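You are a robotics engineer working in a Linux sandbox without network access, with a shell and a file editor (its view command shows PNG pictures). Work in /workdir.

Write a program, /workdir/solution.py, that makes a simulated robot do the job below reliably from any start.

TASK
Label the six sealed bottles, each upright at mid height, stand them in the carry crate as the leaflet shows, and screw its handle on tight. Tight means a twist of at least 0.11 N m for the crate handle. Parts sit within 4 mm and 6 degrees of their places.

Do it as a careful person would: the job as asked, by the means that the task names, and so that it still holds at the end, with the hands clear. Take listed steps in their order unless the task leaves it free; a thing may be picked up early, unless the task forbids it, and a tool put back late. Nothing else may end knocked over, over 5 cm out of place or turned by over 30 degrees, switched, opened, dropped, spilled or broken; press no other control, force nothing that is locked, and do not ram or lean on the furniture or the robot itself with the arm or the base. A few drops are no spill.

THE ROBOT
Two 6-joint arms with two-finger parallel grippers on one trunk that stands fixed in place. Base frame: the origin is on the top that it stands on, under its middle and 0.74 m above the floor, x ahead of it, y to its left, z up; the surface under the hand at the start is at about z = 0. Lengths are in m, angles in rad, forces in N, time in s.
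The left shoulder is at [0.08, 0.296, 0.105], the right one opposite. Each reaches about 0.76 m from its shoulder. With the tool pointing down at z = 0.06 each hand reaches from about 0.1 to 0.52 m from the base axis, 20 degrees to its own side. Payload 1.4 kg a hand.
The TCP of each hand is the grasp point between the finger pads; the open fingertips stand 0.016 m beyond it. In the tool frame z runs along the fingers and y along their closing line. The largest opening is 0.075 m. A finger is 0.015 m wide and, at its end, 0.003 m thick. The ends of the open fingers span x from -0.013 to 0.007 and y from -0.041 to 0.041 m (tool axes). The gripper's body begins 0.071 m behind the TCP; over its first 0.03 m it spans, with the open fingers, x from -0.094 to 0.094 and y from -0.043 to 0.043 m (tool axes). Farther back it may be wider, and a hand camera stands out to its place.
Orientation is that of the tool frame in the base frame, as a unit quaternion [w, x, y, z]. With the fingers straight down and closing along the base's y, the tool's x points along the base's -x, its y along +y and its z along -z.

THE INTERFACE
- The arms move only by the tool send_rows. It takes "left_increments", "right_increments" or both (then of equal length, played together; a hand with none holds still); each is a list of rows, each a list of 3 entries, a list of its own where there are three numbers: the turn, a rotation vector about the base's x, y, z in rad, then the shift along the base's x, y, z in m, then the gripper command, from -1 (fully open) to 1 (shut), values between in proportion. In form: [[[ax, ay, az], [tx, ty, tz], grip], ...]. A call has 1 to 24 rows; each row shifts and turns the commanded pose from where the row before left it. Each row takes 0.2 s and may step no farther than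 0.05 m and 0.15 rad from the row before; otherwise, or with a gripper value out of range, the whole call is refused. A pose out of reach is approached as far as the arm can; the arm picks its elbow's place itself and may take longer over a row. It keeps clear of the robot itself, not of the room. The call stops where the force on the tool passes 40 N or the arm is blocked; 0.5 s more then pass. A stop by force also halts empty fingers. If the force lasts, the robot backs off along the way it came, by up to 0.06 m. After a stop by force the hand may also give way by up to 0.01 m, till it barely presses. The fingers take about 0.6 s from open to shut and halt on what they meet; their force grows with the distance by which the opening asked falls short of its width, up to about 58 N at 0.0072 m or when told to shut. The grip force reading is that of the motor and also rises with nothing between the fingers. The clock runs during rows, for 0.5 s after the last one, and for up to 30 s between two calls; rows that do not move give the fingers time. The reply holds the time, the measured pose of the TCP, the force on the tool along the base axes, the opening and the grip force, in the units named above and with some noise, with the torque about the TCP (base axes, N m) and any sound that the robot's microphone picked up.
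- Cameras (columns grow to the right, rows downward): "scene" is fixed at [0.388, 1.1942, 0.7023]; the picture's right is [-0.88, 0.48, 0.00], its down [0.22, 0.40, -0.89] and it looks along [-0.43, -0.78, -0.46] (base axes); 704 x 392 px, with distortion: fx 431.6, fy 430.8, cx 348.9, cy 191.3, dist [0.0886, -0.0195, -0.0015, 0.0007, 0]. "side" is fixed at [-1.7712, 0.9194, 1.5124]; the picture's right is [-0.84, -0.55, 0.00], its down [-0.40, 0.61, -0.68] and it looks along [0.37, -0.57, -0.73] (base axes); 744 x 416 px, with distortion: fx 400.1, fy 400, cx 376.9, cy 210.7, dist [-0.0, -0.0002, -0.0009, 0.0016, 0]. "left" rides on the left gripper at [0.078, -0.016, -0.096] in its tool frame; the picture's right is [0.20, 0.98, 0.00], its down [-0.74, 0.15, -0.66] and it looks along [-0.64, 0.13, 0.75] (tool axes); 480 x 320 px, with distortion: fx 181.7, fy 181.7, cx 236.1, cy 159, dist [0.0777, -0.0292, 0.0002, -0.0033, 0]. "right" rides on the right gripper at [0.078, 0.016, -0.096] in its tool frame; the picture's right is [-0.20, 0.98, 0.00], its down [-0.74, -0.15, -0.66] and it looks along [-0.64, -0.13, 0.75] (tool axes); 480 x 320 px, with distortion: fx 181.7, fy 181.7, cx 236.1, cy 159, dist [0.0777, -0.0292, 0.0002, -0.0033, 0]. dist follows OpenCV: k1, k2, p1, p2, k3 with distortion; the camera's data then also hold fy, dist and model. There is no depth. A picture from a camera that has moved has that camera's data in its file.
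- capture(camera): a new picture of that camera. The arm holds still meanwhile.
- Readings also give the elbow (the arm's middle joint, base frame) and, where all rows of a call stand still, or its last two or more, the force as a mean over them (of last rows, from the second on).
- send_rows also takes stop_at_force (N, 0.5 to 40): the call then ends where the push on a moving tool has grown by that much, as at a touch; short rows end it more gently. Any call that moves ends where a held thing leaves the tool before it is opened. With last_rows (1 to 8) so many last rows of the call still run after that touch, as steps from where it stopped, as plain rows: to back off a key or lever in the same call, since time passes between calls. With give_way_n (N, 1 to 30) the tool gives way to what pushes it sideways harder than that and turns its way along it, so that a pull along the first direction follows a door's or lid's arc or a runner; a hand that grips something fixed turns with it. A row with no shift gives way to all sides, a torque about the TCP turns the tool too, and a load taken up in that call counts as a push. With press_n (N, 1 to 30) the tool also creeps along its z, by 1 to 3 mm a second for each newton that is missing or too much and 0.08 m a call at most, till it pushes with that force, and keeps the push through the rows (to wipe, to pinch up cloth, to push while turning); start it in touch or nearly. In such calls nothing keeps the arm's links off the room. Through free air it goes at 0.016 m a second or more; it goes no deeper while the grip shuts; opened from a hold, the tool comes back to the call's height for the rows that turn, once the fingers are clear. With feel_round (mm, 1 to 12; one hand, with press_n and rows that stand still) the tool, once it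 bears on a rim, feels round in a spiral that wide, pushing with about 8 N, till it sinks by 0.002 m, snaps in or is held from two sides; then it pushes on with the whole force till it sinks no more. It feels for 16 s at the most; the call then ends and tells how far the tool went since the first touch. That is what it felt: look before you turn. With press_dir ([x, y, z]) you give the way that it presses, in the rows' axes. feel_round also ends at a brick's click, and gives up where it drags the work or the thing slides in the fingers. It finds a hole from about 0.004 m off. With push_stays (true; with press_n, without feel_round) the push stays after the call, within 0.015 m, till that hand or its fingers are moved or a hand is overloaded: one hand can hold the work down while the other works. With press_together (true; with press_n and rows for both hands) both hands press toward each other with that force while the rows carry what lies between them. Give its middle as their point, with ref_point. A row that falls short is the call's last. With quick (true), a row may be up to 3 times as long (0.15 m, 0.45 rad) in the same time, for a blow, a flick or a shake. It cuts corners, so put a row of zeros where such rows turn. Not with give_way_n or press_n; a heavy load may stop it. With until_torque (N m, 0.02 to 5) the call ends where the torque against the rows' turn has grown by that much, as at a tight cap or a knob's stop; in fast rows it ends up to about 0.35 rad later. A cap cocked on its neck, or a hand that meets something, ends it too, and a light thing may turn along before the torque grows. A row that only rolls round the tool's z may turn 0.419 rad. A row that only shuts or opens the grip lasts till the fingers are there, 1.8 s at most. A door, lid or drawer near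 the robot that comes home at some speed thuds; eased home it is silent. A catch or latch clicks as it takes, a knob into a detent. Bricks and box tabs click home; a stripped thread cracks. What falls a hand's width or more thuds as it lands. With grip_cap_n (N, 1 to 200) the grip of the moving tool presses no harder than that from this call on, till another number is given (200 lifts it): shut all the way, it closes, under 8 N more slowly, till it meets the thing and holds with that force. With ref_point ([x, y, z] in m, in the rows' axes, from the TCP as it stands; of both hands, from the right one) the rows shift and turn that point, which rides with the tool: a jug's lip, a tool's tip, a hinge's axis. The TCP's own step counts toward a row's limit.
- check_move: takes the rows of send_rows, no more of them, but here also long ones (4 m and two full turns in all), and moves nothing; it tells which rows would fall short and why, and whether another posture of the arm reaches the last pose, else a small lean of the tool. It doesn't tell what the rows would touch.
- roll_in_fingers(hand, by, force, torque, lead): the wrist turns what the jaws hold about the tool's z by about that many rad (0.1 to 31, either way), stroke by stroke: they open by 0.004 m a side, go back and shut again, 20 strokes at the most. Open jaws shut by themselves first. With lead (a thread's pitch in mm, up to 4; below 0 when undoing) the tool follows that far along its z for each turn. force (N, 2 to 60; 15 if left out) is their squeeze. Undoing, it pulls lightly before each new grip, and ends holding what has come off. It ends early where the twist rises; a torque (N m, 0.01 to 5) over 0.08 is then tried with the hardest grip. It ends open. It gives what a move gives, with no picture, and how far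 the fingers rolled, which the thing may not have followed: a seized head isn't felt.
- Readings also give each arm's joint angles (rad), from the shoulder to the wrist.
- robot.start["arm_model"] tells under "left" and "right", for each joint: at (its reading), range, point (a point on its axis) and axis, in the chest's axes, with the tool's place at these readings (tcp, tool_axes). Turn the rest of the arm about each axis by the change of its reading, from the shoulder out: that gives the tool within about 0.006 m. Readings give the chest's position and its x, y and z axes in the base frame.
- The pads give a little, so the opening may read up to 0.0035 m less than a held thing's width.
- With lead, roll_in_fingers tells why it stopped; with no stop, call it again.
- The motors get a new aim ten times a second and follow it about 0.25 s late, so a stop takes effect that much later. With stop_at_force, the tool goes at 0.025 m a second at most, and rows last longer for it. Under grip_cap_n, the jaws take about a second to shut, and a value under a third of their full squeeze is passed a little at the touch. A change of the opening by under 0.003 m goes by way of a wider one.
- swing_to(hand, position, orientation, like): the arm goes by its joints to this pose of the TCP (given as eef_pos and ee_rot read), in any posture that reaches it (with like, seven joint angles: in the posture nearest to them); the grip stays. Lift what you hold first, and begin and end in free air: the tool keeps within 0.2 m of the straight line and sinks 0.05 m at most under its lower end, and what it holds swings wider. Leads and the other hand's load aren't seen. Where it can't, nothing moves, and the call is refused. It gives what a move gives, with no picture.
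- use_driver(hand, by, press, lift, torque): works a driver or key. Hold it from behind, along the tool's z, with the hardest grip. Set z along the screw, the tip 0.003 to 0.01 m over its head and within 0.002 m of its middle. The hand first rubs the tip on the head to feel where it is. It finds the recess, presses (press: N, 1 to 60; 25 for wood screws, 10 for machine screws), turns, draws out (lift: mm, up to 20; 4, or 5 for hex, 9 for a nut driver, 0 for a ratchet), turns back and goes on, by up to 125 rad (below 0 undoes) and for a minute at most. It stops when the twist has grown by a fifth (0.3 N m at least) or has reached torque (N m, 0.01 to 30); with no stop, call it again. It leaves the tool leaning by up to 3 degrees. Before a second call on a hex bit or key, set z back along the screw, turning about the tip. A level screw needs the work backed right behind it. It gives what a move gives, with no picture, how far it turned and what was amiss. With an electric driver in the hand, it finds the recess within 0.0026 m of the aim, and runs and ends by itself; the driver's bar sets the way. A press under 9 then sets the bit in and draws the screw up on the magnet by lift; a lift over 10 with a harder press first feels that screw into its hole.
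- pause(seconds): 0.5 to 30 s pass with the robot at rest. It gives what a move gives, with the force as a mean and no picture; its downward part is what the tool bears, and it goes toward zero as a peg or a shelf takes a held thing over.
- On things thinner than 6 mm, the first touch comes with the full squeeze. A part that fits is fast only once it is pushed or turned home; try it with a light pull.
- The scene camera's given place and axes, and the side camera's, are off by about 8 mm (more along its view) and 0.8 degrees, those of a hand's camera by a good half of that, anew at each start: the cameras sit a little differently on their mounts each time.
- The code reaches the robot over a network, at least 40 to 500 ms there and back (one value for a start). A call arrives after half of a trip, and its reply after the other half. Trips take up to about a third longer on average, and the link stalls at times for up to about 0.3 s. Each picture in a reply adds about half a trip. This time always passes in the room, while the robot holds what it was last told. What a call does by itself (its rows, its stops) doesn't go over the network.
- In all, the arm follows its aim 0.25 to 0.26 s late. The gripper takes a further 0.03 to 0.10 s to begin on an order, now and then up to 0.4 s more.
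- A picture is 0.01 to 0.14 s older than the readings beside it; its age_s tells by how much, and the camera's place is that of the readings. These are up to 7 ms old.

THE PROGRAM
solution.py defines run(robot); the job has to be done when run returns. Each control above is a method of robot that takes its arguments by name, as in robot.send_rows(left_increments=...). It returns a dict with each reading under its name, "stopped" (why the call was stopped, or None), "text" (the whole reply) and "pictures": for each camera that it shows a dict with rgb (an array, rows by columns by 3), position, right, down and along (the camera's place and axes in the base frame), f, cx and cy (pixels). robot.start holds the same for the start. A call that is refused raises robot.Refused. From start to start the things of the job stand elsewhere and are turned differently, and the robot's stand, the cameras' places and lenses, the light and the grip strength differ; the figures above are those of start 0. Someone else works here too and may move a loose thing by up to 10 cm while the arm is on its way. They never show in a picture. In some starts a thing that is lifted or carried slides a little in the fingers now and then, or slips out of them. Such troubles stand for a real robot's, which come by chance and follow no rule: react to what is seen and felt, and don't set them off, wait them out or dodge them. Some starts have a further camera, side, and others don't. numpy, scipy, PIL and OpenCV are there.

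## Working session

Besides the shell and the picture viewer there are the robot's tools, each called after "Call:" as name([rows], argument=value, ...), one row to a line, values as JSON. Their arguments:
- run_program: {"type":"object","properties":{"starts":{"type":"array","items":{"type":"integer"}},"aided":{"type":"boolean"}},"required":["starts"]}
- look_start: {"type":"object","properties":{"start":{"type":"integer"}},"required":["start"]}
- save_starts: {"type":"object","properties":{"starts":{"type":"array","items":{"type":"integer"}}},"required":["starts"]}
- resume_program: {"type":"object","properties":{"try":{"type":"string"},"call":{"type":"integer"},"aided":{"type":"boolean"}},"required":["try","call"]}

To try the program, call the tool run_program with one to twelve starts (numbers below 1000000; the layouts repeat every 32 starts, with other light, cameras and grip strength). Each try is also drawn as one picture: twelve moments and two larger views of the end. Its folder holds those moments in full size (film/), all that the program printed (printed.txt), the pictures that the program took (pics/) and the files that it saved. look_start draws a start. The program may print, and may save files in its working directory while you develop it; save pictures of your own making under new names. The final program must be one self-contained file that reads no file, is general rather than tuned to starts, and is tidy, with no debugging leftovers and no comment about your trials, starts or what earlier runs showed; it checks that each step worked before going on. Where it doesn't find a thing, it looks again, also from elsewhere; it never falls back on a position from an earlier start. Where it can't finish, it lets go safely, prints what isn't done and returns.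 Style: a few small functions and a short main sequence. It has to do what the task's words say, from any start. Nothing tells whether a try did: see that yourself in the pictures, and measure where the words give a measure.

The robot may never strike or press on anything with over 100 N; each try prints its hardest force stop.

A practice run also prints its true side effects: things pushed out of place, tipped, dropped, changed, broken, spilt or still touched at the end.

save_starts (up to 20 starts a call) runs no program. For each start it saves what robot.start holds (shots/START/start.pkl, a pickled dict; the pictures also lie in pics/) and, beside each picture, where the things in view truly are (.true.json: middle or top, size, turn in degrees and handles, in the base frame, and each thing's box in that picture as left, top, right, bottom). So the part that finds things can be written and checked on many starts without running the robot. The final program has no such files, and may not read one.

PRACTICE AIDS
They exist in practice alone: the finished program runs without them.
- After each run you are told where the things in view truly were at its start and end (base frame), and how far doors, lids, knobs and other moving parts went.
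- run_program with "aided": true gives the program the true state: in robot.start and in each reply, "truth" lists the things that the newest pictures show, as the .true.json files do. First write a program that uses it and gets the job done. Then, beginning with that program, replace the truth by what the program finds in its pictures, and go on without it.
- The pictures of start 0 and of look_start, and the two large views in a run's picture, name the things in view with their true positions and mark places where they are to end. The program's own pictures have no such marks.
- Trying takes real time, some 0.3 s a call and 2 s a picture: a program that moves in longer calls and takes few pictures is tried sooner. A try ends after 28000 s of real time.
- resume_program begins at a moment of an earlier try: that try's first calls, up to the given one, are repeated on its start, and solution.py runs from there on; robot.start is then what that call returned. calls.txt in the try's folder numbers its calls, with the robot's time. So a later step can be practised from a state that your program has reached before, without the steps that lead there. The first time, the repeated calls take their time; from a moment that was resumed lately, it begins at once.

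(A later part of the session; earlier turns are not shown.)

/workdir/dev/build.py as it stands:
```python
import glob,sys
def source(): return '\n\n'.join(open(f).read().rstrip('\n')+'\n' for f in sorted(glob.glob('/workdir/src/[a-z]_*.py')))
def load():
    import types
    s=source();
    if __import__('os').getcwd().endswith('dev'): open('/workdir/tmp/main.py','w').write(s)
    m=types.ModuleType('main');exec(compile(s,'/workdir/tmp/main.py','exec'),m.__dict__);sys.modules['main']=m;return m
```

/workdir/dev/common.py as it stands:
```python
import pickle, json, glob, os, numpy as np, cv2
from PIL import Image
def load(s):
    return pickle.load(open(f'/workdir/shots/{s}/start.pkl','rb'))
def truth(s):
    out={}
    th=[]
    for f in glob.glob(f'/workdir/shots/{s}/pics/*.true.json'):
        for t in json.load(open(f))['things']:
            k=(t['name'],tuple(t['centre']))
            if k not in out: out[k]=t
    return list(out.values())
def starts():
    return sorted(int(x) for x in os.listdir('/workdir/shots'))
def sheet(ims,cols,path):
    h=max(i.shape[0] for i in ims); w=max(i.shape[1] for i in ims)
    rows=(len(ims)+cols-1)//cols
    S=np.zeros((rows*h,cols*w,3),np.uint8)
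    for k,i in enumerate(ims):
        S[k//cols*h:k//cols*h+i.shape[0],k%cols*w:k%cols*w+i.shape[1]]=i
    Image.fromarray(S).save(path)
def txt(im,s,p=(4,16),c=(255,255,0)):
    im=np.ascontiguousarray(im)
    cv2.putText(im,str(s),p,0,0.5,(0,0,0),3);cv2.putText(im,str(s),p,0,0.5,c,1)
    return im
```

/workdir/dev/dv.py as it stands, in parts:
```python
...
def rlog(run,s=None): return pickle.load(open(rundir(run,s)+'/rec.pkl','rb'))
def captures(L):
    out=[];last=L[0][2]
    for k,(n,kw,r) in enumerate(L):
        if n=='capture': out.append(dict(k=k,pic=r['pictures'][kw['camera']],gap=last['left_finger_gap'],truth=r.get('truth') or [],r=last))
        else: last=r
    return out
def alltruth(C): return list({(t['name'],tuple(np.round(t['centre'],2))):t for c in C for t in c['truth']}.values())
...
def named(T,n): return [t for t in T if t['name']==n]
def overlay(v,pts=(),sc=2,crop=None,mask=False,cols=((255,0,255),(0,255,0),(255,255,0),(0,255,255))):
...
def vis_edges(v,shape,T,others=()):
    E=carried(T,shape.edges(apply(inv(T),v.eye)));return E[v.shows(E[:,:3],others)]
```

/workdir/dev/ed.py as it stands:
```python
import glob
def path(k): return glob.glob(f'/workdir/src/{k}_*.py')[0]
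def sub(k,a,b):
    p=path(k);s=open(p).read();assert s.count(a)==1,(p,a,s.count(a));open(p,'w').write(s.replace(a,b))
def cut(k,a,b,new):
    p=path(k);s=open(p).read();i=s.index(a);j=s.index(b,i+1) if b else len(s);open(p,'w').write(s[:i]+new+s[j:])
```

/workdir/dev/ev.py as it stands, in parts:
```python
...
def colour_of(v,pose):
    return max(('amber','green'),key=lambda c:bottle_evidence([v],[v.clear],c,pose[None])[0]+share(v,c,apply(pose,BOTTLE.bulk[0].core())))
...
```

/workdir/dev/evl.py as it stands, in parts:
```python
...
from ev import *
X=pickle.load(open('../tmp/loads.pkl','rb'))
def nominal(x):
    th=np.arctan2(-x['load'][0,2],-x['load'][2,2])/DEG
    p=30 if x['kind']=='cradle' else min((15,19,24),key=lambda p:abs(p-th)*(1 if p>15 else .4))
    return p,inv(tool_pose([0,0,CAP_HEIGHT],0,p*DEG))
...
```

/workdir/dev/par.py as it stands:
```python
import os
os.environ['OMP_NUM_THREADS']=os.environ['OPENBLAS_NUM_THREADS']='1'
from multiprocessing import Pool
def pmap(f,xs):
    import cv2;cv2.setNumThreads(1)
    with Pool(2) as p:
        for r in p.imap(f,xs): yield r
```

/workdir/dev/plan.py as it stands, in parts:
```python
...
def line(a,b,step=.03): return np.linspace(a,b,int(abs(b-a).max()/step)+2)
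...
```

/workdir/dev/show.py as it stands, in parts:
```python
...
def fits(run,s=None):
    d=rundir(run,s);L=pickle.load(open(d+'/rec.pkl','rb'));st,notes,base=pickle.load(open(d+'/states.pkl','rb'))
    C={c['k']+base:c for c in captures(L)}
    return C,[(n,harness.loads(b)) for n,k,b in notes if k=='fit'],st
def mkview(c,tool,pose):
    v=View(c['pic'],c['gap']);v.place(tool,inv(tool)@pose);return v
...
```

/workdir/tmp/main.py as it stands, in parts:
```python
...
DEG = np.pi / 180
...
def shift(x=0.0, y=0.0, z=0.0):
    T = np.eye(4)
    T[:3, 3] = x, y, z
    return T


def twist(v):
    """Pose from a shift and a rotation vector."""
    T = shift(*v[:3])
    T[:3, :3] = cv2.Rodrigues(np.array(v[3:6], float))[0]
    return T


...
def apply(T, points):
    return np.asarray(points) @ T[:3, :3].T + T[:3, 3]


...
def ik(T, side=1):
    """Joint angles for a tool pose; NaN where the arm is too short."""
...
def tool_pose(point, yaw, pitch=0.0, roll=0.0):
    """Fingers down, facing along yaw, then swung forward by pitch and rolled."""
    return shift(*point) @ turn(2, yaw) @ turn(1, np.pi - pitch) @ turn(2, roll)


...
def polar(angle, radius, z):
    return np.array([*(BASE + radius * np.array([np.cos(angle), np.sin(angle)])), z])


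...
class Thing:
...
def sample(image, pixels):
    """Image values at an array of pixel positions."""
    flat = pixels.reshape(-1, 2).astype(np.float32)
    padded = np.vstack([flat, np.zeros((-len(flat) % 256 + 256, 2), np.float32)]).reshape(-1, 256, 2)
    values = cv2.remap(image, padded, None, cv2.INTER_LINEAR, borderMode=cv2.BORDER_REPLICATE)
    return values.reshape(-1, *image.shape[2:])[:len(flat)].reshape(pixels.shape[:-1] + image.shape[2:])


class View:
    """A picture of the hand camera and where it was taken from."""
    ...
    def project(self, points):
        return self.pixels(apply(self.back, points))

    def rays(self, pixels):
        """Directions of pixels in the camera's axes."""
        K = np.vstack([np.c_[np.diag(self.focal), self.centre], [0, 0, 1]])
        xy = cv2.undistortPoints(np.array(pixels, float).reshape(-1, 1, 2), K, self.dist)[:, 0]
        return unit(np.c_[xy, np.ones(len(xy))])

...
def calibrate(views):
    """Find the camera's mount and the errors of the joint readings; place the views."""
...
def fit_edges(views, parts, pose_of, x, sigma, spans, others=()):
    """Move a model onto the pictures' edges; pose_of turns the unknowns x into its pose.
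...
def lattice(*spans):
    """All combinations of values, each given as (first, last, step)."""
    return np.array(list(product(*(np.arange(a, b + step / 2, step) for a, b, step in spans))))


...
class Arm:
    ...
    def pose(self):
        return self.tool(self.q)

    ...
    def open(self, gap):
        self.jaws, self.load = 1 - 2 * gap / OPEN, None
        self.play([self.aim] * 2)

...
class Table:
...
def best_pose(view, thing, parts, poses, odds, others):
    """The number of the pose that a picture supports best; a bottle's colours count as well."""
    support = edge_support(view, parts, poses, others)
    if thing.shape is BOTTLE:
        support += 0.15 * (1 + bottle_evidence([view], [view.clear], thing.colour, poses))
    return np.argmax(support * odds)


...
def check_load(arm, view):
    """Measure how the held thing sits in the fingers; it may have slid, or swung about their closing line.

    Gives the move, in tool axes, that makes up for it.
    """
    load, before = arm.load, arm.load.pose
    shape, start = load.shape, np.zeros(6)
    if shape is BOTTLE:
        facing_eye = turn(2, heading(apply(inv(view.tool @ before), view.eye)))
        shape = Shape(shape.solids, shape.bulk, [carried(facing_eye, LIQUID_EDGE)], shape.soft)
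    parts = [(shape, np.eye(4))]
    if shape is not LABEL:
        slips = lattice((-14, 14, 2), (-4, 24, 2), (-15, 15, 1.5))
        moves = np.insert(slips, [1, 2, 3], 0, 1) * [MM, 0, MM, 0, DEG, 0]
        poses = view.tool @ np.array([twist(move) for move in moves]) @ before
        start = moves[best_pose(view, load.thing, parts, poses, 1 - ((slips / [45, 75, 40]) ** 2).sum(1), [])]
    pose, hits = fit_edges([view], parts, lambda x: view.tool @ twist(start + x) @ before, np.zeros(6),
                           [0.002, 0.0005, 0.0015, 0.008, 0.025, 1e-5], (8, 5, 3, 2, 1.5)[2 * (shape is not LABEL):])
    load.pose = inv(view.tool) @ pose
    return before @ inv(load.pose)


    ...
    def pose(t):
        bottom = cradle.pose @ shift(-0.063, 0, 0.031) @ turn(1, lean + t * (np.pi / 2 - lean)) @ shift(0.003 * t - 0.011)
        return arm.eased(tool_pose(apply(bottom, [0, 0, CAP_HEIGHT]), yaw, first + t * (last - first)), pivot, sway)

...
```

```bash
cd /workdir/dev; cat > /tmp/p4.py <<'E'
from ev import *
np.set_printoptions(precision=3)
for run,s,calls in((37,100009,(453,496,622)),(36,200006,(121,)),(37,100010,(432,)),(36,100007,(122,))):
    C,F,st=fits(run,s);T=alltruth(C.values())
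    print(s,{t['name'] for t in T} if s==100009 else '',[(t['centre'],t['size'],t['yaw']) for t in T if 'leaf' in t['name']])
    for k in calls:
        tool=[x for n,x in F if n==k][0][5]
        print('  ',k,'tcp',tool[:3,3],'rail',apply(tool,[[-.094,-.043,-.085],[-.094,.043,-.085]]).ravel())
E
PYTHONPATH=$PYTHONPATH:. python /tmp/p4.py | cut -c1-400; ls ../runs/037_start100009 ../runs/037_start100009/film | head -30
```

```text
100009 {'sealed bottle', 'spacer', 'label rack', 'bottle cradle', 'carry crate', 'handle stand', 'crate handle', 'filling funnel', 'sticky label', 'leaflet'} [([0.625, 0.18, 0.133], [0.42, 0.193, 0.265], -90.0)]
   453 tcp [0.495 0.509 0.196] rail [0.55  0.464 0.31  0.543 0.55  0.314]
   496 tcp [0.493 0.506 0.195] rail [0.534 0.445 0.307 0.548 0.53  0.314]
   622 tcp [0.5   0.51  0.208] rail [0.56  0.481 0.324 0.531 0.562 0.328]
200006  [([0.637, 0.195, 0.133], [0.42, 0.193, 0.265], -90.0)]
   121 tcp [0.508 0.498 0.202] rail [0.547 0.457 0.323 0.541 0.543 0.323]
100010  [([0.637, 0.395, 0.133], [0.42, 0.193, 0.265], -90.0)]
   432 tcp [0.477 0.52  0.202] rail [0.526 0.55  0.323 0.446 0.583 0.316]
100007  [([0.632, 0.316, 0.133], [0.42, 0.193, 0.265], -90.0)]
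   122 tcp [0.495 0.584 0.196] rail [0.514 0.547 0.323 0.467 0.619 0.322]
../runs/037_start100009:
calls.txt
film
film.png
log.txt
pics
printed.txt
rec.pkl
solution.py
states.pkl

../runs/037_start100009/film:
00_0s.png
01_35s.png
02_103s.png
03_149s.png
04_213s.png
05_299s.png
06_440s.png
07_624s.png
08_856s.png
09_1006s.png
10_1177s.png
11_1337s.png
```

```bash
cd /workdir; python - <<'E'
import pickle,numpy as np
for d,ks in(('036_start100007',(120,121,122)),('037_start100009',(451,452,453,454,620,621,622,623))):
    L=pickle.load(open(f'runs/{d}/rec.pkl','rb'))
    for k in ks:
        n,kw,r=L[k];print(d[-2:],k,n,len(kw.get('left_increments',[])),r.get('clock'),r.get('left_joint angles'),r.get('left_eef_pos'),r.get('left_elbow'),r.get('stopped'))
print(L[452][2]['text'][-700:])
E
```

```text
07 120 send_rows 5 278.0 [-0.056, 0.251, 0.0, 1.276, 1.382, 1.869, 0.913] [0.416, 0.3355, 0.1883] [0.1463, 0.3036, 0.3577] None
07 121 send_rows 21 283.3 [-0.607, 0.393, 0.0, 1.3, 0.634, 1.524, 0.068] [0.4896, 0.5859, 0.1816] [0.1568, 0.3697, 0.3455] None
07 122 capture 0 None None None None None
09 451 send_rows 24 929.6 [-0.45, 0.077, 0.0, 0.998, 1.33, 1.555, -0.155] [0.3792, 0.4588, 0.3306] [0.0967, 0.317, 0.3684] None
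09 452 send_rows 5 931.2 [-0.464, 0.703, 0.0, 0.592, 1.365, 1.443, -0.445] [0.4962, 0.5162, 0.1989] [0.2298, 0.3878, 0.3066] None
09 453 capture 0 None None None None None
09 454 send_rows 2 932.4 [-0.464, 0.703, 0.0, 0.574, 1.382, 1.443, -0.445] [0.4941, 0.5154, 0.2021] [0.2312, 0.3861, 0.3065] None
09 620 capture 0 None None None None None
09 621 send_rows 20 1255.7 [-0.45, 0.726, 0.0, 0.494, 1.391, 1.546, -0.178] [0.4987, 0.5162, 0.2129] [0.2362, 0.3854, 0.2989] None
09 622 capture 0 None None None None None
09 623 send_rows 2 1257.1 [-0.452, 0.745, 0.0, 0.545, 1.395, 1.545, -0.178] [0.4949, 0.5151, 0.1903] [0.2381, 0.3855, 0.2988] None
0.05]
left_ft_force: [-4.2, -3.0, -3.3]
left_moment: [0.01, -0.02, 0.04]
left_finger_gap: 0.066
left_gripper_force: 0.0
left_joint angles: [-0.464, 0.703, 0.0, 0.592, 1.365, 1.443, -0.445]
left_elbow: [0.2298, 0.3878, 0.3066]
right_eef_pos: [0.2499, -0.4107, 0.3215]
right_ee_rot: [0.345, 0.242, 0.902, -0.092]
right_ft_force: [0.7, 0.7, -0.5]
right_moment: [-0.03, -0.02, 0.0]
right_finger_gap: 0.0749
right_gripper_force: 0.1
right_joint angles: [-0.529, -0.4, 0.0, 1.407, 1.403, 1.567, -0.003]
right_elbow: [-0.0105, -0.2577, 0.3465]
left joints allow a turn about the tool's z of: [1.571, -2.618]
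chest position: [0.0, -0.0, 0.1051]
chest axes: [[1.0, 0.0, 0.0], [0.0, 1.0, 0.0], [0.0, 0.0, 1.0]]
```

View /workdir/runs/037_start100009/film/09_1006s.png

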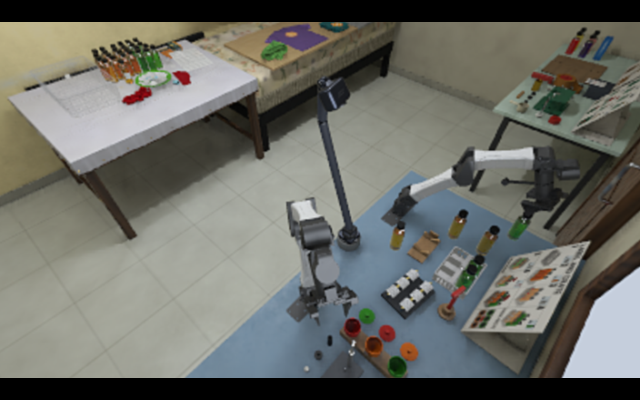

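```bash
cd /workdir/dev; cat > room.py <<'E'
"""room.py run starts: survey pictures warped to level planes"""
from ev import *
ims=[]
for s in sys.argv[2:]:
    C=captures(rlog(int(sys.argv[1]),s))[:19];V=[View(c['pic'],c['gap']) for c in C];calibrate(V)
    G=np.stack(np.meshgrid(np.arange(-.3,1.1,.004),np.arange(1.3,-.5,-.004)),-1)
    for z in eval(os.environ.get('Z','(0,)')):
        P=np.dstack([G,np.full(G.shape[:2],z)]);S=[]
        for v in V:
            at=v.project(P).astype(np.float32);im=cv2.remap(v.smooth,at,None,1);im[(cv2.remap(v.clear,at,None,1)<.9)|(apply(v.back,P)[...,2]<.02)]=np.nan;S.append(im)
        im=np.nan_to_num(np.nanmedian(S,0)).astype(np.uint8).copy()
        for x in np.arange(0,1.1,.1):
            for y in np.arange(0,1.3,.1): cv2.circle(im,(int((x+.3)/.004),int((1.3-y)/.004)),1+(abs(x-.5)+abs(y-.5)<.01)*2,(255,0,0),-1)
        ims.append(txt(im,f'{s} {z}'))
sheet(ims,3,'/workdir/tmp/a.png')
E
Z="(0,.3,-.74)" python room.py 37 100009 100010 2>/dev/null
```

```text
(no output)
```

View /workdir/tmp/a.png

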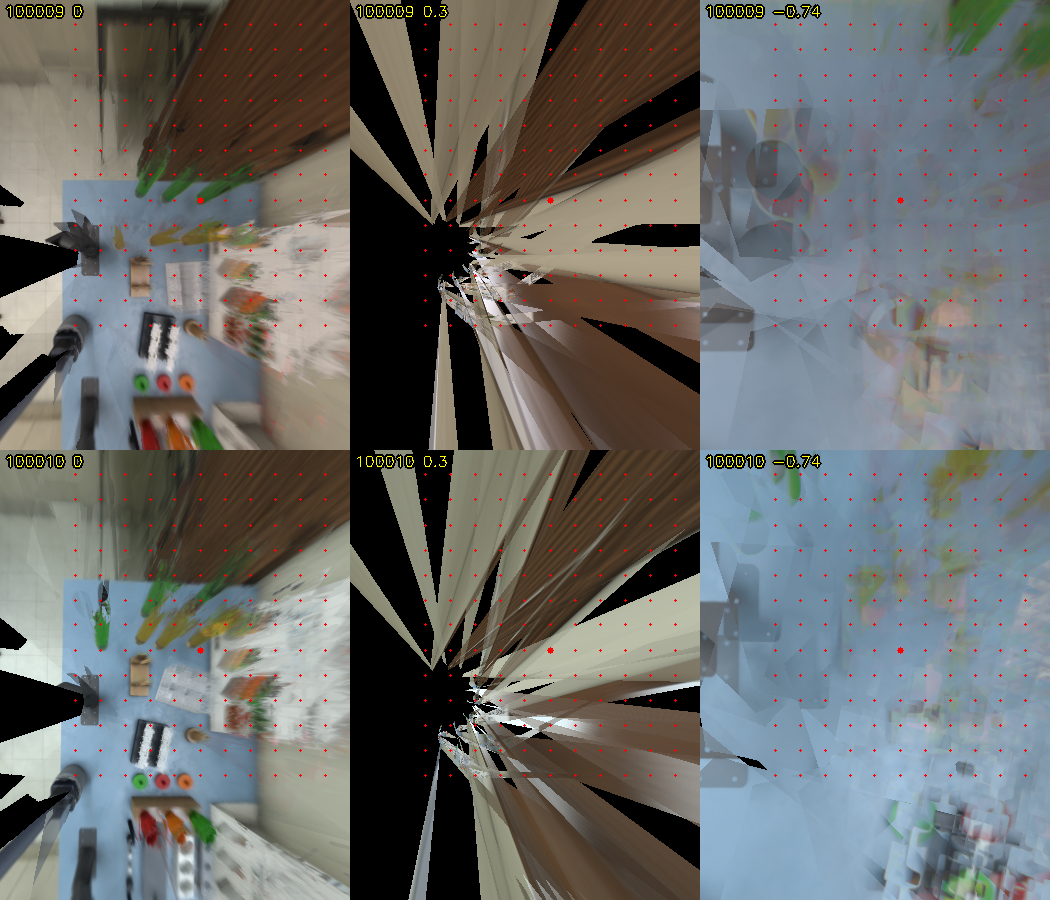

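```bash
cd /workdir/dev; cat > /tmp/p5.py <<'E'
from ev import *
ims=[]
for run,s,y0 in((37,100009,.58),(37,100010,.78)):
    C=captures(rlog(run,s))[:19];V=[View(c['pic'],c['gap']) for c in C];calibrate(V)
    X,Z=np.meshgrid(np.arange(.05,.85,.0025),np.arange(.45,-.3,-.0025));sc=[]
    def warp(y):
        P=np.dstack([X,0*X+y,Z]);S=[]
        for v in V:
            at=v.project(P).astype(np.float32);im=cv2.remap(v.smooth,at,None,1);im[(cv2.remap(v.clear,at,None,1)<.9)|(apply(v.back,P)[...,2]<.02)]=np.nan;S.append(im)
        return np.array(S)
    ys=y0+np.arange(-.04,.2,.01)
    for y in ys:
        S=warp(y).mean(-1);H=np.array([s-cv2.blur(s,(9,9)) for s in S]);m=(X>.4)&(X<.7)&(Z>.05)&(np.isfinite(H).sum(0)>=3)
        H=H/(abs(H)+2);sc.append(np.nanmean(np.nanmean(H,0)[m]**2))
    print(s,np.round(np.array(sc)*100,1));yb=ys[np.argmax(sc)]
    for y in(yb-.03,yb,yb+.03):
        im=np.nan_to_num(np.nanmedian(warp(y),0)*1.5).clip(0,255).astype(np.uint8).copy()
        for x in np.arange(.1,.85,.1):
            for z in np.arange(0,.45,.1): cv2.circle(im,(int((x-.05)/.0025),int((.45-z)/.0025)),1,(255,0,0),-1)
        ims.append(txt(im,f'{s} {y:.2f}'))
sheet(ims,3,'/workdir/tmp/a.png')
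E
PYTHONPATH=$PYTHONPATH:. python /tmp/p5.py 2>/dev/null
```

```text
100009 [nan nan nan nan nan nan nan nan nan nan nan nan nan nan nan nan nan nan nan nan nan nan nan nan]
100010 [nan nan nan nan nan nan nan nan nan nan nan nan nan nan nan nan nan nan nan nan nan nan nan nan]
```

View /workdir/tmp/a.png

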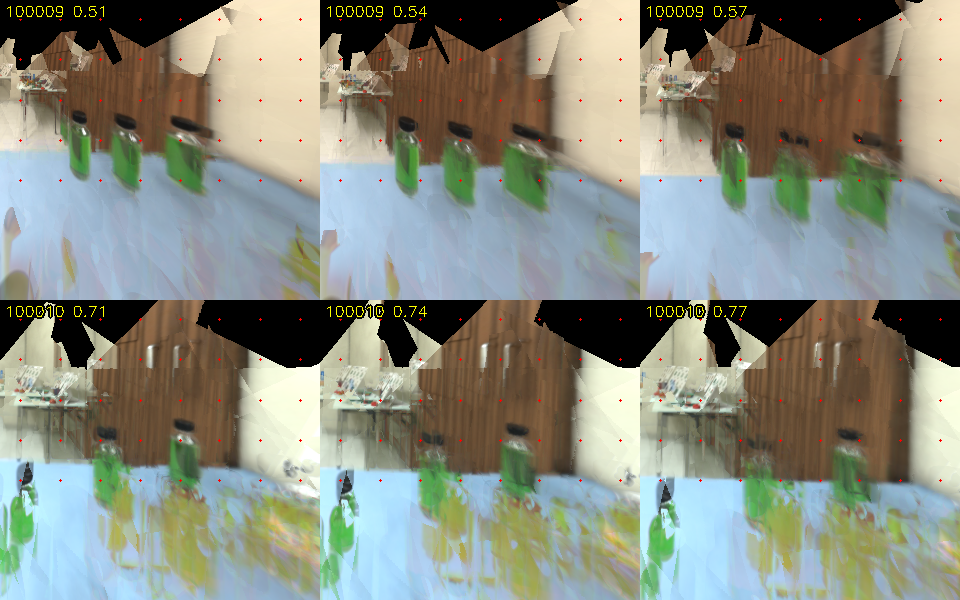

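```bash
cd /workdir/dev; cat > /tmp/p6.py <<'E'
from ev import *
ims=[]
for run,s in((37,100009),(37,100010)):
    C=captures(rlog(run,s))[:19];V=[View(c['pic'],c['gap']) for c in C];calibrate(V)
    F=[]
    for v in V:
        g=cv2.cvtColor(v.rgb,cv2.COLOR_RGB2GRAY);m=cv2.erode(v.clear.astype(np.uint8),np.ones((9,9)))
        p,d=cv2.SIFT_create(contrastThreshold=.004).detectAndCompute(g,m);at=np.array([k.pt for k in p]);F.append((v.rays(at)@v.pose[:3,:3].T,d,sample(v.rgb,at)))
    P=[]
    for i,j in combinations(range(19),2):
        b=V[j].eye-V[i].eye
        if np.linalg.norm(b)<.04: continue
        for a,c in cv2.BFMatcher().knnMatch(F[i][1],F[j][1],k=2):
            if a.distance<.8*c.distance:
                r1,r2=F[i][0][a.queryIdx],F[j][0][a.trainIdx];t=np.linalg.lstsq(np.c_[r1,-r2],b,rcond=None)[0];e=np.linalg.norm(r1*t[0]-r2*t[1]-b)
                if t.min()>.1 and e/t[0]<.006 and r1@r2<.9985: P.append([*(V[i].eye+r1*t[0]),*F[i][2][a.queryIdx]])
    P=np.array(P);im=np.full((500,500,3),200,np.uint8)
    for x in np.arange(-.4,1.6,.2): cv2.line(im,(int((x+.4)*250),0),(int((x+.4)*250),500),(255,0,0) if abs(x)<.01 else (180,180,180));cv2.line(im,(0,int((1.6-x)*250)),(500,int((1.6-x)*250)),(255,0,0) if abs(x)<.01 else (180,180,180))
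    for p in P:
        cv2.circle(im,(int((p[0]+.4)*250),int((1.6-p[1])*250)),2,tuple(map(int,p[3:])),-1)
    ims.append(txt(im,s))
    W=P[(P[:,3]>1.3*P[:,5])&(P[:,3]<130)&(P[:,1]>.55)&(P[:,2]>-.5)];print(len(W));print(W[::max(1,len(W)//14),:3].round(2).tolist())
sheet(ims,2,'/workdir/tmp/a.png')
E
PYTHONPATH=$PYTHONPATH:. python /tmp/p6.py 2>/dev/null
```

```text
204
[[0.73, 0.88, 0.0], [0.69, 1.13, 0.09], [0.71, 1.54, 0.01], [0.72, 1.03, 0.13], [0.74, 1.31, 0.08], [0.73, 1.19, 0.4], [0.72, 1.23, -0.29], [0.46, 1.74, 0.03], [0.72, 0.98, 0.08], [0.52, 1.84, 0.07], [0.72, 1.09, 0.0], [0.71, 0.86, 0.09], [0.68, 1.03, 0.04], [0.69, 0.84, 0.1], [0.37, 0.57, 0.02]]
86
[[1.19, 1.13, -0.05], [0.46, 0.71, 0.12], [0.74, 1.14, 0.11], [0.32, 0.68, 0.16], [0.6, 0.94, 0.13], [0.71, 0.92, 0.35], [1.2, 1.35, -0.4], [0.37, 0.6, 0.19], [0.33, 1.66, -0.0], [0.72, 0.87, 0.15], [0.54, 2.02, 0.08], [0.73, 1.69, -0.18], [0.71, 0.8, 0.17], [0.68, 1.34, 0.01], [0.49, 0.58, -0.0]]
```

View /workdir/tmp/a.png

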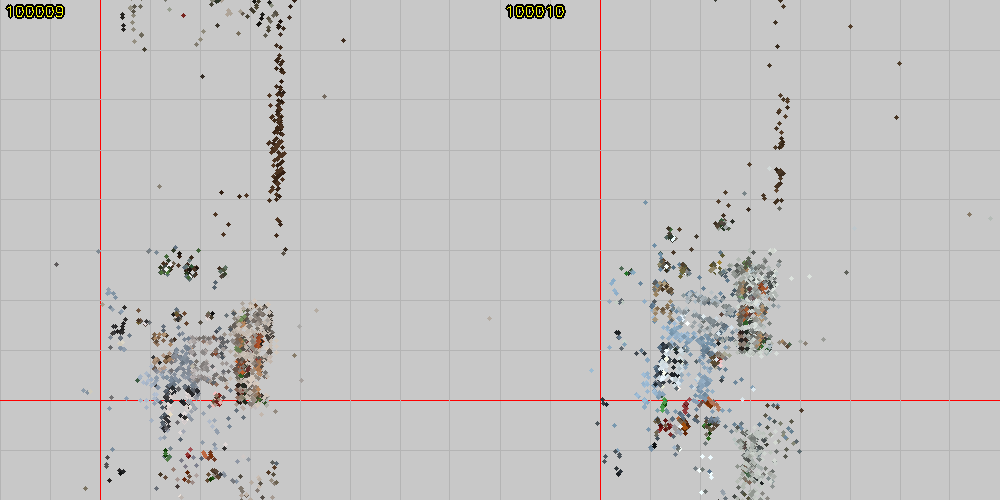

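```bash
cd /workdir/dev; python - <<'E'
from dv import *
for r in(.45,.5,.55,.58,.6,.62):
    print(r,[ (p,tuple(np.round([ik(tool_pose(polar(0,r,.149),0,p*DEG))[2],ik(tool_pose(polar(0,r,.149),0,p*DEG)@shift(z=-.045))[2],ik(shift(z=.02)@tool_pose(polar(0,r,.149),0,p*DEG))[2]],2).tolist())) for p in (20,30,37,44,55,62)])
for r in(.45,.5,.53,.6): print('label',r,[(p,round(ik(tool_pose(polar(0,r,.09),0,p*DEG))[2],2)) for p in (0,10,20,30)])
for r in(.45,.5,.58): print('handle',r,[(p,round(ik(tool_pose(polar(0,r,.21),0,p*DEG))[2],2)) for p in (24,30,37,44,52)])
for r in(.3,.38,.43): print('high',r,[(p,round(ik(tool_pose(polar(0,r,.33),0,p*DEG))[2],2)) for p in (37,44,52)])
E
grep -n "^   34[0-9]\|^\[34" ../runs/037_start100010/log.txt | cut -c1-140
```

```text
0.45 [(20, (0.97, 0.79, 0.82)), (30, (1.32, 1.25, 1.22)), (37, (1.52, 1.49, 1.43)), (44, (1.7, 1.7, 1.62)), (55, (1.95, 2.0, 1.89)), (62, (2.1, 2.17, 2.04))]
0.5 [(20, (nan, nan, nan)), (30, (0.96, 0.89, 0.82)), (37, (1.23, 1.23, 1.13)), (44, (1.45, 1.48, 1.37)), (55, (1.74, 1.81, 1.67)), (62, (1.9, 2.0, 1.84))]
0.55 [(20, (nan, nan, nan)), (30, (nan, nan, nan)), (37, (0.81, 0.83, 0.63)), (44, (1.13, 1.19, 1.03)), (55, (1.49, 1.59, 1.41)), (62, (1.66, 1.79, 1.6))]
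0.58 [(20, (nan, nan, nan)), (30, (nan, nan, nan)), (37, (nan, nan, nan)), (44, (0.86, 0.96, 0.71)), (55, (1.3, 1.43, 1.22)), (62, (1.5, 1.65, 1.43))]
0.6 [(20, (nan, nan, nan)), (30, (nan, nan, nan)), (37, (nan, nan, nan)), (44, (0.58, 0.76, nan)), (55, (1.16, 1.31, 1.07)), (62, (1.38, 1.54, 1.31))]
0.62 [(20, (nan, nan, nan)), (30, (nan, nan, nan)), (37, (nan, nan, nan)), (44, (nan, 0.31, nan)), (55, (0.99, 1.17, 0.88)), (62, (1.24, 1.43, 1.17))]
label 0.45 [(0, np.float64(nan)), (10, np.float64(0.9)), (20, np.float64(1.27)), (30, np.float64(1.55))]
label 0.5 [(0, np.float64(nan)), (10, np.float64(nan)), (20, np.float64(0.83)), (30, np.float64(1.25))]
label 0.53 [(0, np.float64(nan)), (10, np.float64(nan)), (20, np.float64(nan)), (30, np.float64(1.0))]
label 0.6 [(0, np.float64(nan)), (10, np.float64(nan)), (20, np.float64(nan)), (30, np.float64(nan))]
handle 0.45 [(24, np.float64(0.64)), (30, np.float64(0.96)), (37, np.float64(1.22)), (44, np.float64(1.44)), (52, np.float64(1.65))]
handle 0.5 [(24, np.float64(nan)), (30, np.float64(nan)), (37, np.float64(0.86)), (44, np.float64(1.16)), (52, np.float64(1.42))]
handle 0.58 [(24, np.float64(nan)), (30, np.float64(nan)), (37, np.float64(nan)), (44, np.float64(nan)), (52, np.float64(0.87))]
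high 0.3 [(37, np.float64(1.04)), (44, np.float64(1.25)), (52, np.float64(1.45))]
high 0.38 [(37, np.float64(0.57)), (44, np.float64(0.95)), (52, np.float64(1.24))]
high 0.43 [(37, np.float64(nan)), (44, np.float64(0.58)), (52, np.float64(1.03))]
144:[342 t725] pick_up
145:   344 fit bottle views 1 move [1.5 4.6 1.3] rot [ 0.1  0.  -0. ] hits 0.48 err [4.5 2.3] z 79.0 tilt 0 yaw 0.0/77.0
147:   347 settle [-1.2 -1.1 -7.2] [-0.9  0.7 -0. ] pitch 40
148:   349 PRINT setback: the grip missed
149:[349 t744] let_go
```

```bash
cd /workdir/dev; cat dry.py | head -70
```

```text
from par import *
from dv import *
import sys,traceback
LAY=pickle.load(open('../tmp/layouts.pkl','rb'))
def mktable(k):
    s,T=LAY[k];t=Table();t.crate=Thing(CRATE,tpose(named(T,'carry crate')[0]))
    c=named(T,'bottle cradle');t.cradle=Thing(CRADLE,tpose(c[0]))
    lb=named(T,'sticky label');t.rack=Thing(RACK,tpose(dict(centre=np.mean([l['centre'] for l in lb],0),yaw=lb[0]['yaw'])))
    t.handle=Thing(HANDLE,tpose(named(T,'crate handle')[0])@shift(z=.01));t.stand=Thing(STAND,on_table(*t.handle.place[:2]))
    rng=np.random.default_rng(k);cols=list(rng.permutation(['amber']*3+['green']*3))
    for b,c in zip(named(T,'sealed bottle'),cols):
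        if b['centre'][2]>.05: P=on_table(*b['centre'][:2])
        else: P=shift(*b['centre'])@turn(2,(b['yaw']+CAPDIR.get((k,round(b['centre'][0],2)),90))*DEG)@turn(1,np.pi/2)@shift(z=-.0785)
        t.bottles.append(Thing(BOTTLE,P,c))
    lf=[t.crate.place[0]+.21,t.crate.place[1]];ymax=max(b.middle[1] for b in t.bottles)+.04
    X,Y=GRID[...,0],GRID[...,1];bare=(X>-.04)&(X<.56)&(Y<max(ymax,.45))&(Y>t.rack.place[1]-.06)&~((X>lf[0]-.097)&(abs(Y-lf[1])<.21))
    t.bare=cv2.distanceTransform(bare.astype(np.uint8),cv2.DIST_L2,5)*CELL
    return t
CAPDIR={(31,.23):-90,(19,.25):-90}
class Fake(Arm):
    def __init__(s,table):
        s.side=1;s.offsets=np.zeros(6);s.base=np.eye(4);s.mount=MOUNT;s.load=None;s.q=s.aim=ik(tool_pose(polar(0,.28,.34),0,42*DEG));s.gap=.075;s.jaws=-1;s.rows=0;s.table=table;s.moment=s.force=0;s.looks=0
    def play(s,postures,**o):
        P=np.array(postures)
        if joint_room(P).min()<.005: raise Setback('out of reach %s'%np.round(P[joint_room(P).argmin()],2))
        T=fk(np.vstack([s.aim,P]))
        for m,w in map(step_between,T,T[1:]): assert np.linalg.norm(m)<.05 and np.linalg.norm(w)<.15,'row too long'
        s.q=s.aim=P[-1];s.rows+=len(P)
        if s.jaws<1: s.gap=(1-s.jaws)*OPEN/2
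    def take(s,load,width,force,way,step=.008): s.jaws=1.;s.gap=width;s.load=load;s.glide(*way,step=step)
    def look(s): s.looks+=1
M.locate=lambda *a,**k:np.eye(4)
M.check_load=lambda *a:np.eye(4)
def fsink(arm,hover,depth):
    arm.play([arm.joints(shift(z=-t*depth)@hover) for t in (.3,.6,1)]);return {.033:.025,.017:.0155,.013:-.001}[depth]
M.sink=fsink
tb0=M.turn_bar
def ftb(arm,entry,angle):
    r=tb0(arm,entry,angle);arm.turned=getattr(arm,'turned',0)+angle-20*DEG;return r[0],arm.turned>6*np.pi
M.turn_bar=ftb
def fl(views,bottle,others,move=None):
    if not bottle.upright: bottle.pose=bottle.pose@turn(2,np.arctan2(bottle.pose[2,1],bottle.pose[2,0]))
    bottle.spin_known=True;return .075
M.find_label=fl
M.print=lambda *a:None
def one(k):
    t0=time.time();log=[]
    try:
        t=mktable(k);arm=Fake(t)
        for nm,c in(('pick_up','p'),('raise_up','r'),('lay_in_cradle','L'),('stick_label','S'),('stand_down','d'),('put_in_crate','C'),('carry_to_cradle','K'),('mount_handle','H'),('tighten','t')):
            f=ORIG.setdefault(nm,getattr(M,nm))
            setattr(M,nm,(lambda f,c:lambda *a,**kw:(log.append(c),f(*a,**kw))[1])(f,c))
        n=0
        if os.environ.get('H'):
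            t.slots=[]
            for b,c in zip(t.bottles,CELLS): b.pose=t.crate.pose@c;b.labelled=True
        if OFF: arm.offsets=np.random.default_rng(k+100*OFF).uniform(-1,1,6)*[.5,.5,2.5,2.5,3,4]*DEG;arm.base=base_error(arm.offsets)
        while M.labelling_step(arm,t) or (not os.environ.get('P1') and (M.crating_step(arm,t) or hasattr(M,'handle_step') and M.handle_step(arm,t))):
            n+=1
            if n>55: raise Setback('loop')
        r='ok'
    except Exception as e:
        tb=traceback.extract_tb(e.__traceback__);r=repr(e)+' @'+'>'.join(f.name for f in tb[1:] if f.name!='<lambda>')
        if not isinstance(e,Setback): r+=':%d'%tb[-1].lineno
    return '%2d %s %s %.0fs'%(k,''.join(log).replace('pLSrd','*').replace('pC','C').replace('pd'*5,'#'),r,time.time()-t0)
ORIG={};OFF=int(os.environ.get('OFF',0))
if __name__=='__main__':
    for l in pmap(one,[int(a) for a in sys.argv[1:]] or sorted(LAY)): print(l,flush=True)
```

```bash
cd /workdir/dev; python - <<'E'
from dv import *
for s,ks in((200002,range(457,464)),(100011,range(527,536))):
    L=rlog(37,s)
    for k in ks:
        n,kw,r=L[k];T=r.get('truth') or []
        h=named(T,'crate handle');c=named(T,'carry crate')
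        print(s,k,len(kw.get('left_increments',[])),h and (h[0]['yaw'],h[0]['foot_top_z'],h[0]['tilt']),c and (c[0]['yaw'],c[0]['centre']),r.get('left_moment'),r.get('left_finger_gap'),r.get('left_gripper_force'),r.get('left_joint angles',[0])[-1])
E
cat ../runs/037_start100011/printed.txt | tail -5 | cut -c1-400
```

```text
200002 457 12 (-63.0, [0.048, 0.204], 0) (-89.0, [0.423, 0.43, 0.031]) [-0.01, 0.0, -0.01] 0.0446 0.2 1.517
200002 458 2 (-63.0, [0.048, 0.204], 0) (-89.0, [0.423, 0.43, 0.031]) [0.0, -0.01, -0.02] 0.0279 0.1 1.517
200002 459 22 (-67.0, [0.048, 0.204], 0) (-89.0, [0.423, 0.43, 0.031]) [-0.04, 0.02, 0.11] 0.0278 1.0 1.107
200002 460 22 (-88.0, [0.048, 0.204], 0) (-89.0, [0.424, 0.43, 0.031]) [-0.21, -0.03, 0.2] 0.0285 5.6 0.719
200002 461 22 (-94.0, [0.048, 0.204], 0) (-89.0, [0.424, 0.43, 0.031]) [-0.07, -0.05, 0.16] 0.0286 5.5 0.614
200002 462 2 (-94.0, [0.048, 0.204], 0) (-89.0, [0.424, 0.43, 0.031]) [-0.01, 0.0, 0.02] 0.0408 0.1 0.614
200002 463 6 (-94.0, [0.048, 0.204], 0) (-89.0, [0.424, 0.43, 0.031]) [0.05, -0.02, 0.04] 0.0408 0.1 0.604
100011 527 12 (94.0, [0.048, 0.204], 0) (-70.0, [0.36, 0.282, 0.031]) [0.01, -0.04, -0.01] 0.0453 0.2 1.611
100011 528 2 (94.0, [0.048, 0.204], 0) (-70.0, [0.36, 0.282, 0.031]) [0.03, -0.02, 0.01] 0.0281 0.0 1.609
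100011 529 22 (90.0, [0.048, 0.204], 0) (-70.0, [0.36, 0.282, 0.031]) [-0.06, 0.1, 0.03] 0.0282 0.7 1.206
100011 530 22 (65.0, [0.048, 0.204], 0) (-70.0, [0.36, 0.282, 0.031]) [0.01, 0.07, 0.05] 0.0281 1.0 0.796
100011 531 22 (41.0, [0.048, 0.204], 0) (-70.0, [0.36, 0.282, 0.031]) [-0.01, -0.02, 0.02] 0.0281 0.7 0.414
100011 532 21 (17.0, [0.048, 0.204], 0) (-70.0, [0.36, 0.282, 0.031]) [-0.01, 0.01, 0.04] 0.0275 0.0 0.054
100011 533 21 (-1.0, [0.048, 0.204], 0) (-70.0, [0.36, 0.282, 0.031]) [-0.11, 0.12, 0.09] 0.0284 4.0 -0.274
100011 534 2 (-1.0, [0.048, 0.204], 0) (-70.0, [0.36, 0.282, 0.031]) [0.0, 0.01, 0.03] 0.0453 0.0 -0.276
100011 535 3 (-1.0, [0.048, 0.204], 0) (-70.0, [0.36, 0.282, 0.031]) [-0.03, 0.06, 0.04] 0.0453 0.0 -0.278
347 setback: the handle does not go onto its stud
536 done
ran to the end at call 536 t 1360.8
```

```bash
cd /workdir/dev; cat > /tmp/e1.py <<'E'
from ed import *
cut('f','    parts = [(shape, np.eye(4))]\n    if shape is not LABEL','    load.pose = inv(view.tool)','''    parts = [(shape, np.eye(4))]
    if shape is not LABEL:
        slips = lattice((-6, 6, 2), (0, 24, 2), (-15, 15, 1.5))
        down = -before[:3, 2]
        moves = slips @ np.array([[*np.cross(down, [0, MM, 0]), 0, 0, 0], [*down * MM, 0, 0, 0], [0, 0, 0, 0, DEG, 0]])
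        poses = view.tool @ np.array([twist(move) for move in moves]) @ before
        start = moves[best_pose(view, load.thing, parts, poses, 1 - ((slips / [14, 70, 40]) ** 2).sum(1), [])]
    pose, _ = fit_edges([view], parts, lambda x: view.tool @ twist(start + x) @ before, np.zeros(6),
                        [0.001, 0.0005, 0.001, 0.008, 0.025, 1e-5] if start.any() or shape is not LABEL else [0.002, 0.0005, 0.0015, 0.008, 0.04, 1e-5], (8, 5, 3, 2, 1.5)[2 * (shape is not LABEL):])
''')
E
PYTHONPATH=. python /tmp/e1.py; sed -i "s/^X=pickle.load(open('..\/tmp\/loads.pkl','rb'))/X=[x for x in pickle.load(open('..\/tmp\/loads.pkl','rb')) if x['id'][:3]!='036']/" evl.py;  python evl.py
```

```text
prior [ 3.4 -0.2 -0.7  0.1] [4.4 2.2 3.4 1.2] [3.9 2.3 1.8 0.8]
old [ 2.3 -0.1  0.  -0.1] [3.1 1.8 3.2 1.2] [1.4 1.8 0.9 0.9]
new [ 3.2  0.2 -0.4 -0.4] [2.9 2.  2.6 1.5] [2.6 2.1 1.  1.4]
t 0.18927864134311675
037:003:50 15 [ 8.4 18.5  1. ] [ 2.1 -0.9 18.1  0.1] [-1.5 -0.5 16.7 -1.7] [ 2.2 -0.7 -2.4 -1. ]
037:011:77 15 [ 4.  15.4 -1.5] [ 2.1 -0.1 -2.   0.1] [ 0.9 -0.8  0.8 -0.6] [  7.4   0.2 -17.1   1.6]
037:009:504 19 [3.1 9.4 3.6] [17.2  3.7  1.7 -0. ] [15.   4.2  0.3 -0.5] [14.4  2.8 -8.5 -3.3]
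037:009:525 19 [4.1 5.1 4.9] [20.8  2.6  3.8  2.8] [16.3  3.4  0.7  1.6] [14.5  2.4 -4.2 -2.1]
037:009:548 19 [5.4 2.6 4.7] [22.1  3.5  4.7  3.4] [15.7  4.   0.6  1.3] [13.7  2.7 -1.9 -1.3]
037:002:52 19 [3.9 4.7 0.1] [6.7 2.  5.3 0.7] [ 2.5  0.6  1.2 -0.3] [ 5.8  1.1 -0.8  0.7]
037:002:139 19 [2.2 5.3 1.5] [6.  7.  6.1 1.1] [ 2.2  3.3  1.1 -0.2] [6.  5.6 0.1 0. ]
037:002:115 19 [2.5 5.2 1.3] [5.8 5.5 5.3 0.8] [ 1.9  1.5  0.5 -0.4] [ 5.3  4.7 -0.8 -0.4]
037:002:86 19 [2.5 5.2 0.4] [ 4.9  4.8  5.3 -0.4] [ 2.3  1.6  1.2 -0.4] [ 5.2  4.1 -0.5 -0.6]
037:009:206 19 [ 1.8  4.8 -1.1] [ 3.2  0.   8.3 -1.4] [ 4.   0.6 11.6 -0.3] [ 5.4  0.6  3.5 -0.3]
037:009:226 19 [ 1.4  4.6 -0.9] [ 3.1  2.1  7.8 -1.4] [ 3.1  2.6 11.3 -0.7] [ 5.3  2.6  3.3 -0.5]
037:003:169 24 [ 0.  -0.5  4.5] [7.5 0.7 0.2 4. ] [ 1.7  0.9 -0.6 -0.4] [ 1.8  1.  -0.8 -0.5]
037:003:147 24 [-0.  -0.5  4.4] [ 7.2 -0.6  0.6  3.9] [ 1.6 -0.5 -0.1 -0.2] [ 1.7 -0.5 -0.3 -0.5]
037:007:216 15 [-3.6  0.5 -1.1] [-2.2 -1.6 -2.9  0.6] [ 1.2 -1.6 -0.6  1.8] [ 2.4 -1.4 -1.1  1.7]

037:011:77 15 [ 4.  15.4 -1.5] [ 2.1 -0.1 -2.   0.1] [ 0.9 -0.8  0.8 -0.6] [  7.4   0.2 -17.1   1.6]
037:009:504 19 [3.1 9.4 3.6] [17.2  3.7  1.7 -0. ] [15.   4.2  0.3 -0.5] [14.4  2.8 -8.5 -3.3]
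037:009:525 19 [4.1 5.1 4.9] [20.8  2.6  3.8  2.8] [16.3  3.4  0.7  1.6] [14.5  2.4 -4.2 -2.1]
037:009:548 19 [5.4 2.6 4.7] [22.1  3.5  4.7  3.4] [15.7  4.   0.6  1.3] [13.7  2.7 -1.9 -1.3]
037:009:51 19 [-2.1  0.   0.2] [ 6.5  1.8  0.5 -0.6] [6.2 2.3 1.6 0.3] [ 8.1  2.2  1.4 -0.7]
037:002:139 19 [2.2 5.3 1.5] [6.  7.  6.1 1.1] [ 2.2  3.3  1.1 -0.2] [6.  5.6 0.1 0. ]
```

```bash
cd /workdir/dev; cat > evs.py <<'E'
from evl import *
ims=[]
for x in X:
    if x['id'] in sys.argv[1:]:
        v=mkview(x['c'],x['tool'],x['cam']);p,P=nominal(x)
        th=Thing(BOTTLE,np.eye(4),colour_of(v,x['tool']@x['load']));arm=Plan(load=Plan(thing=th,shape=BOTTLE,pose=P));check_load.__wrapped__(arm,v)
        ims.append(txt(overlay(v,[vis_edges(v,BOTTLE,x['tool']@Q)[::2] for Q in(P,arm.load.pose)],2.2,(185,120,295,320)),x['id']))
sheet(ims,5,'/workdir/tmp/a.png')
E
python evs.py 037:011:77 037:009:504 037:002:52 033:34:52 037:003:50
```

```text
(no output)
```

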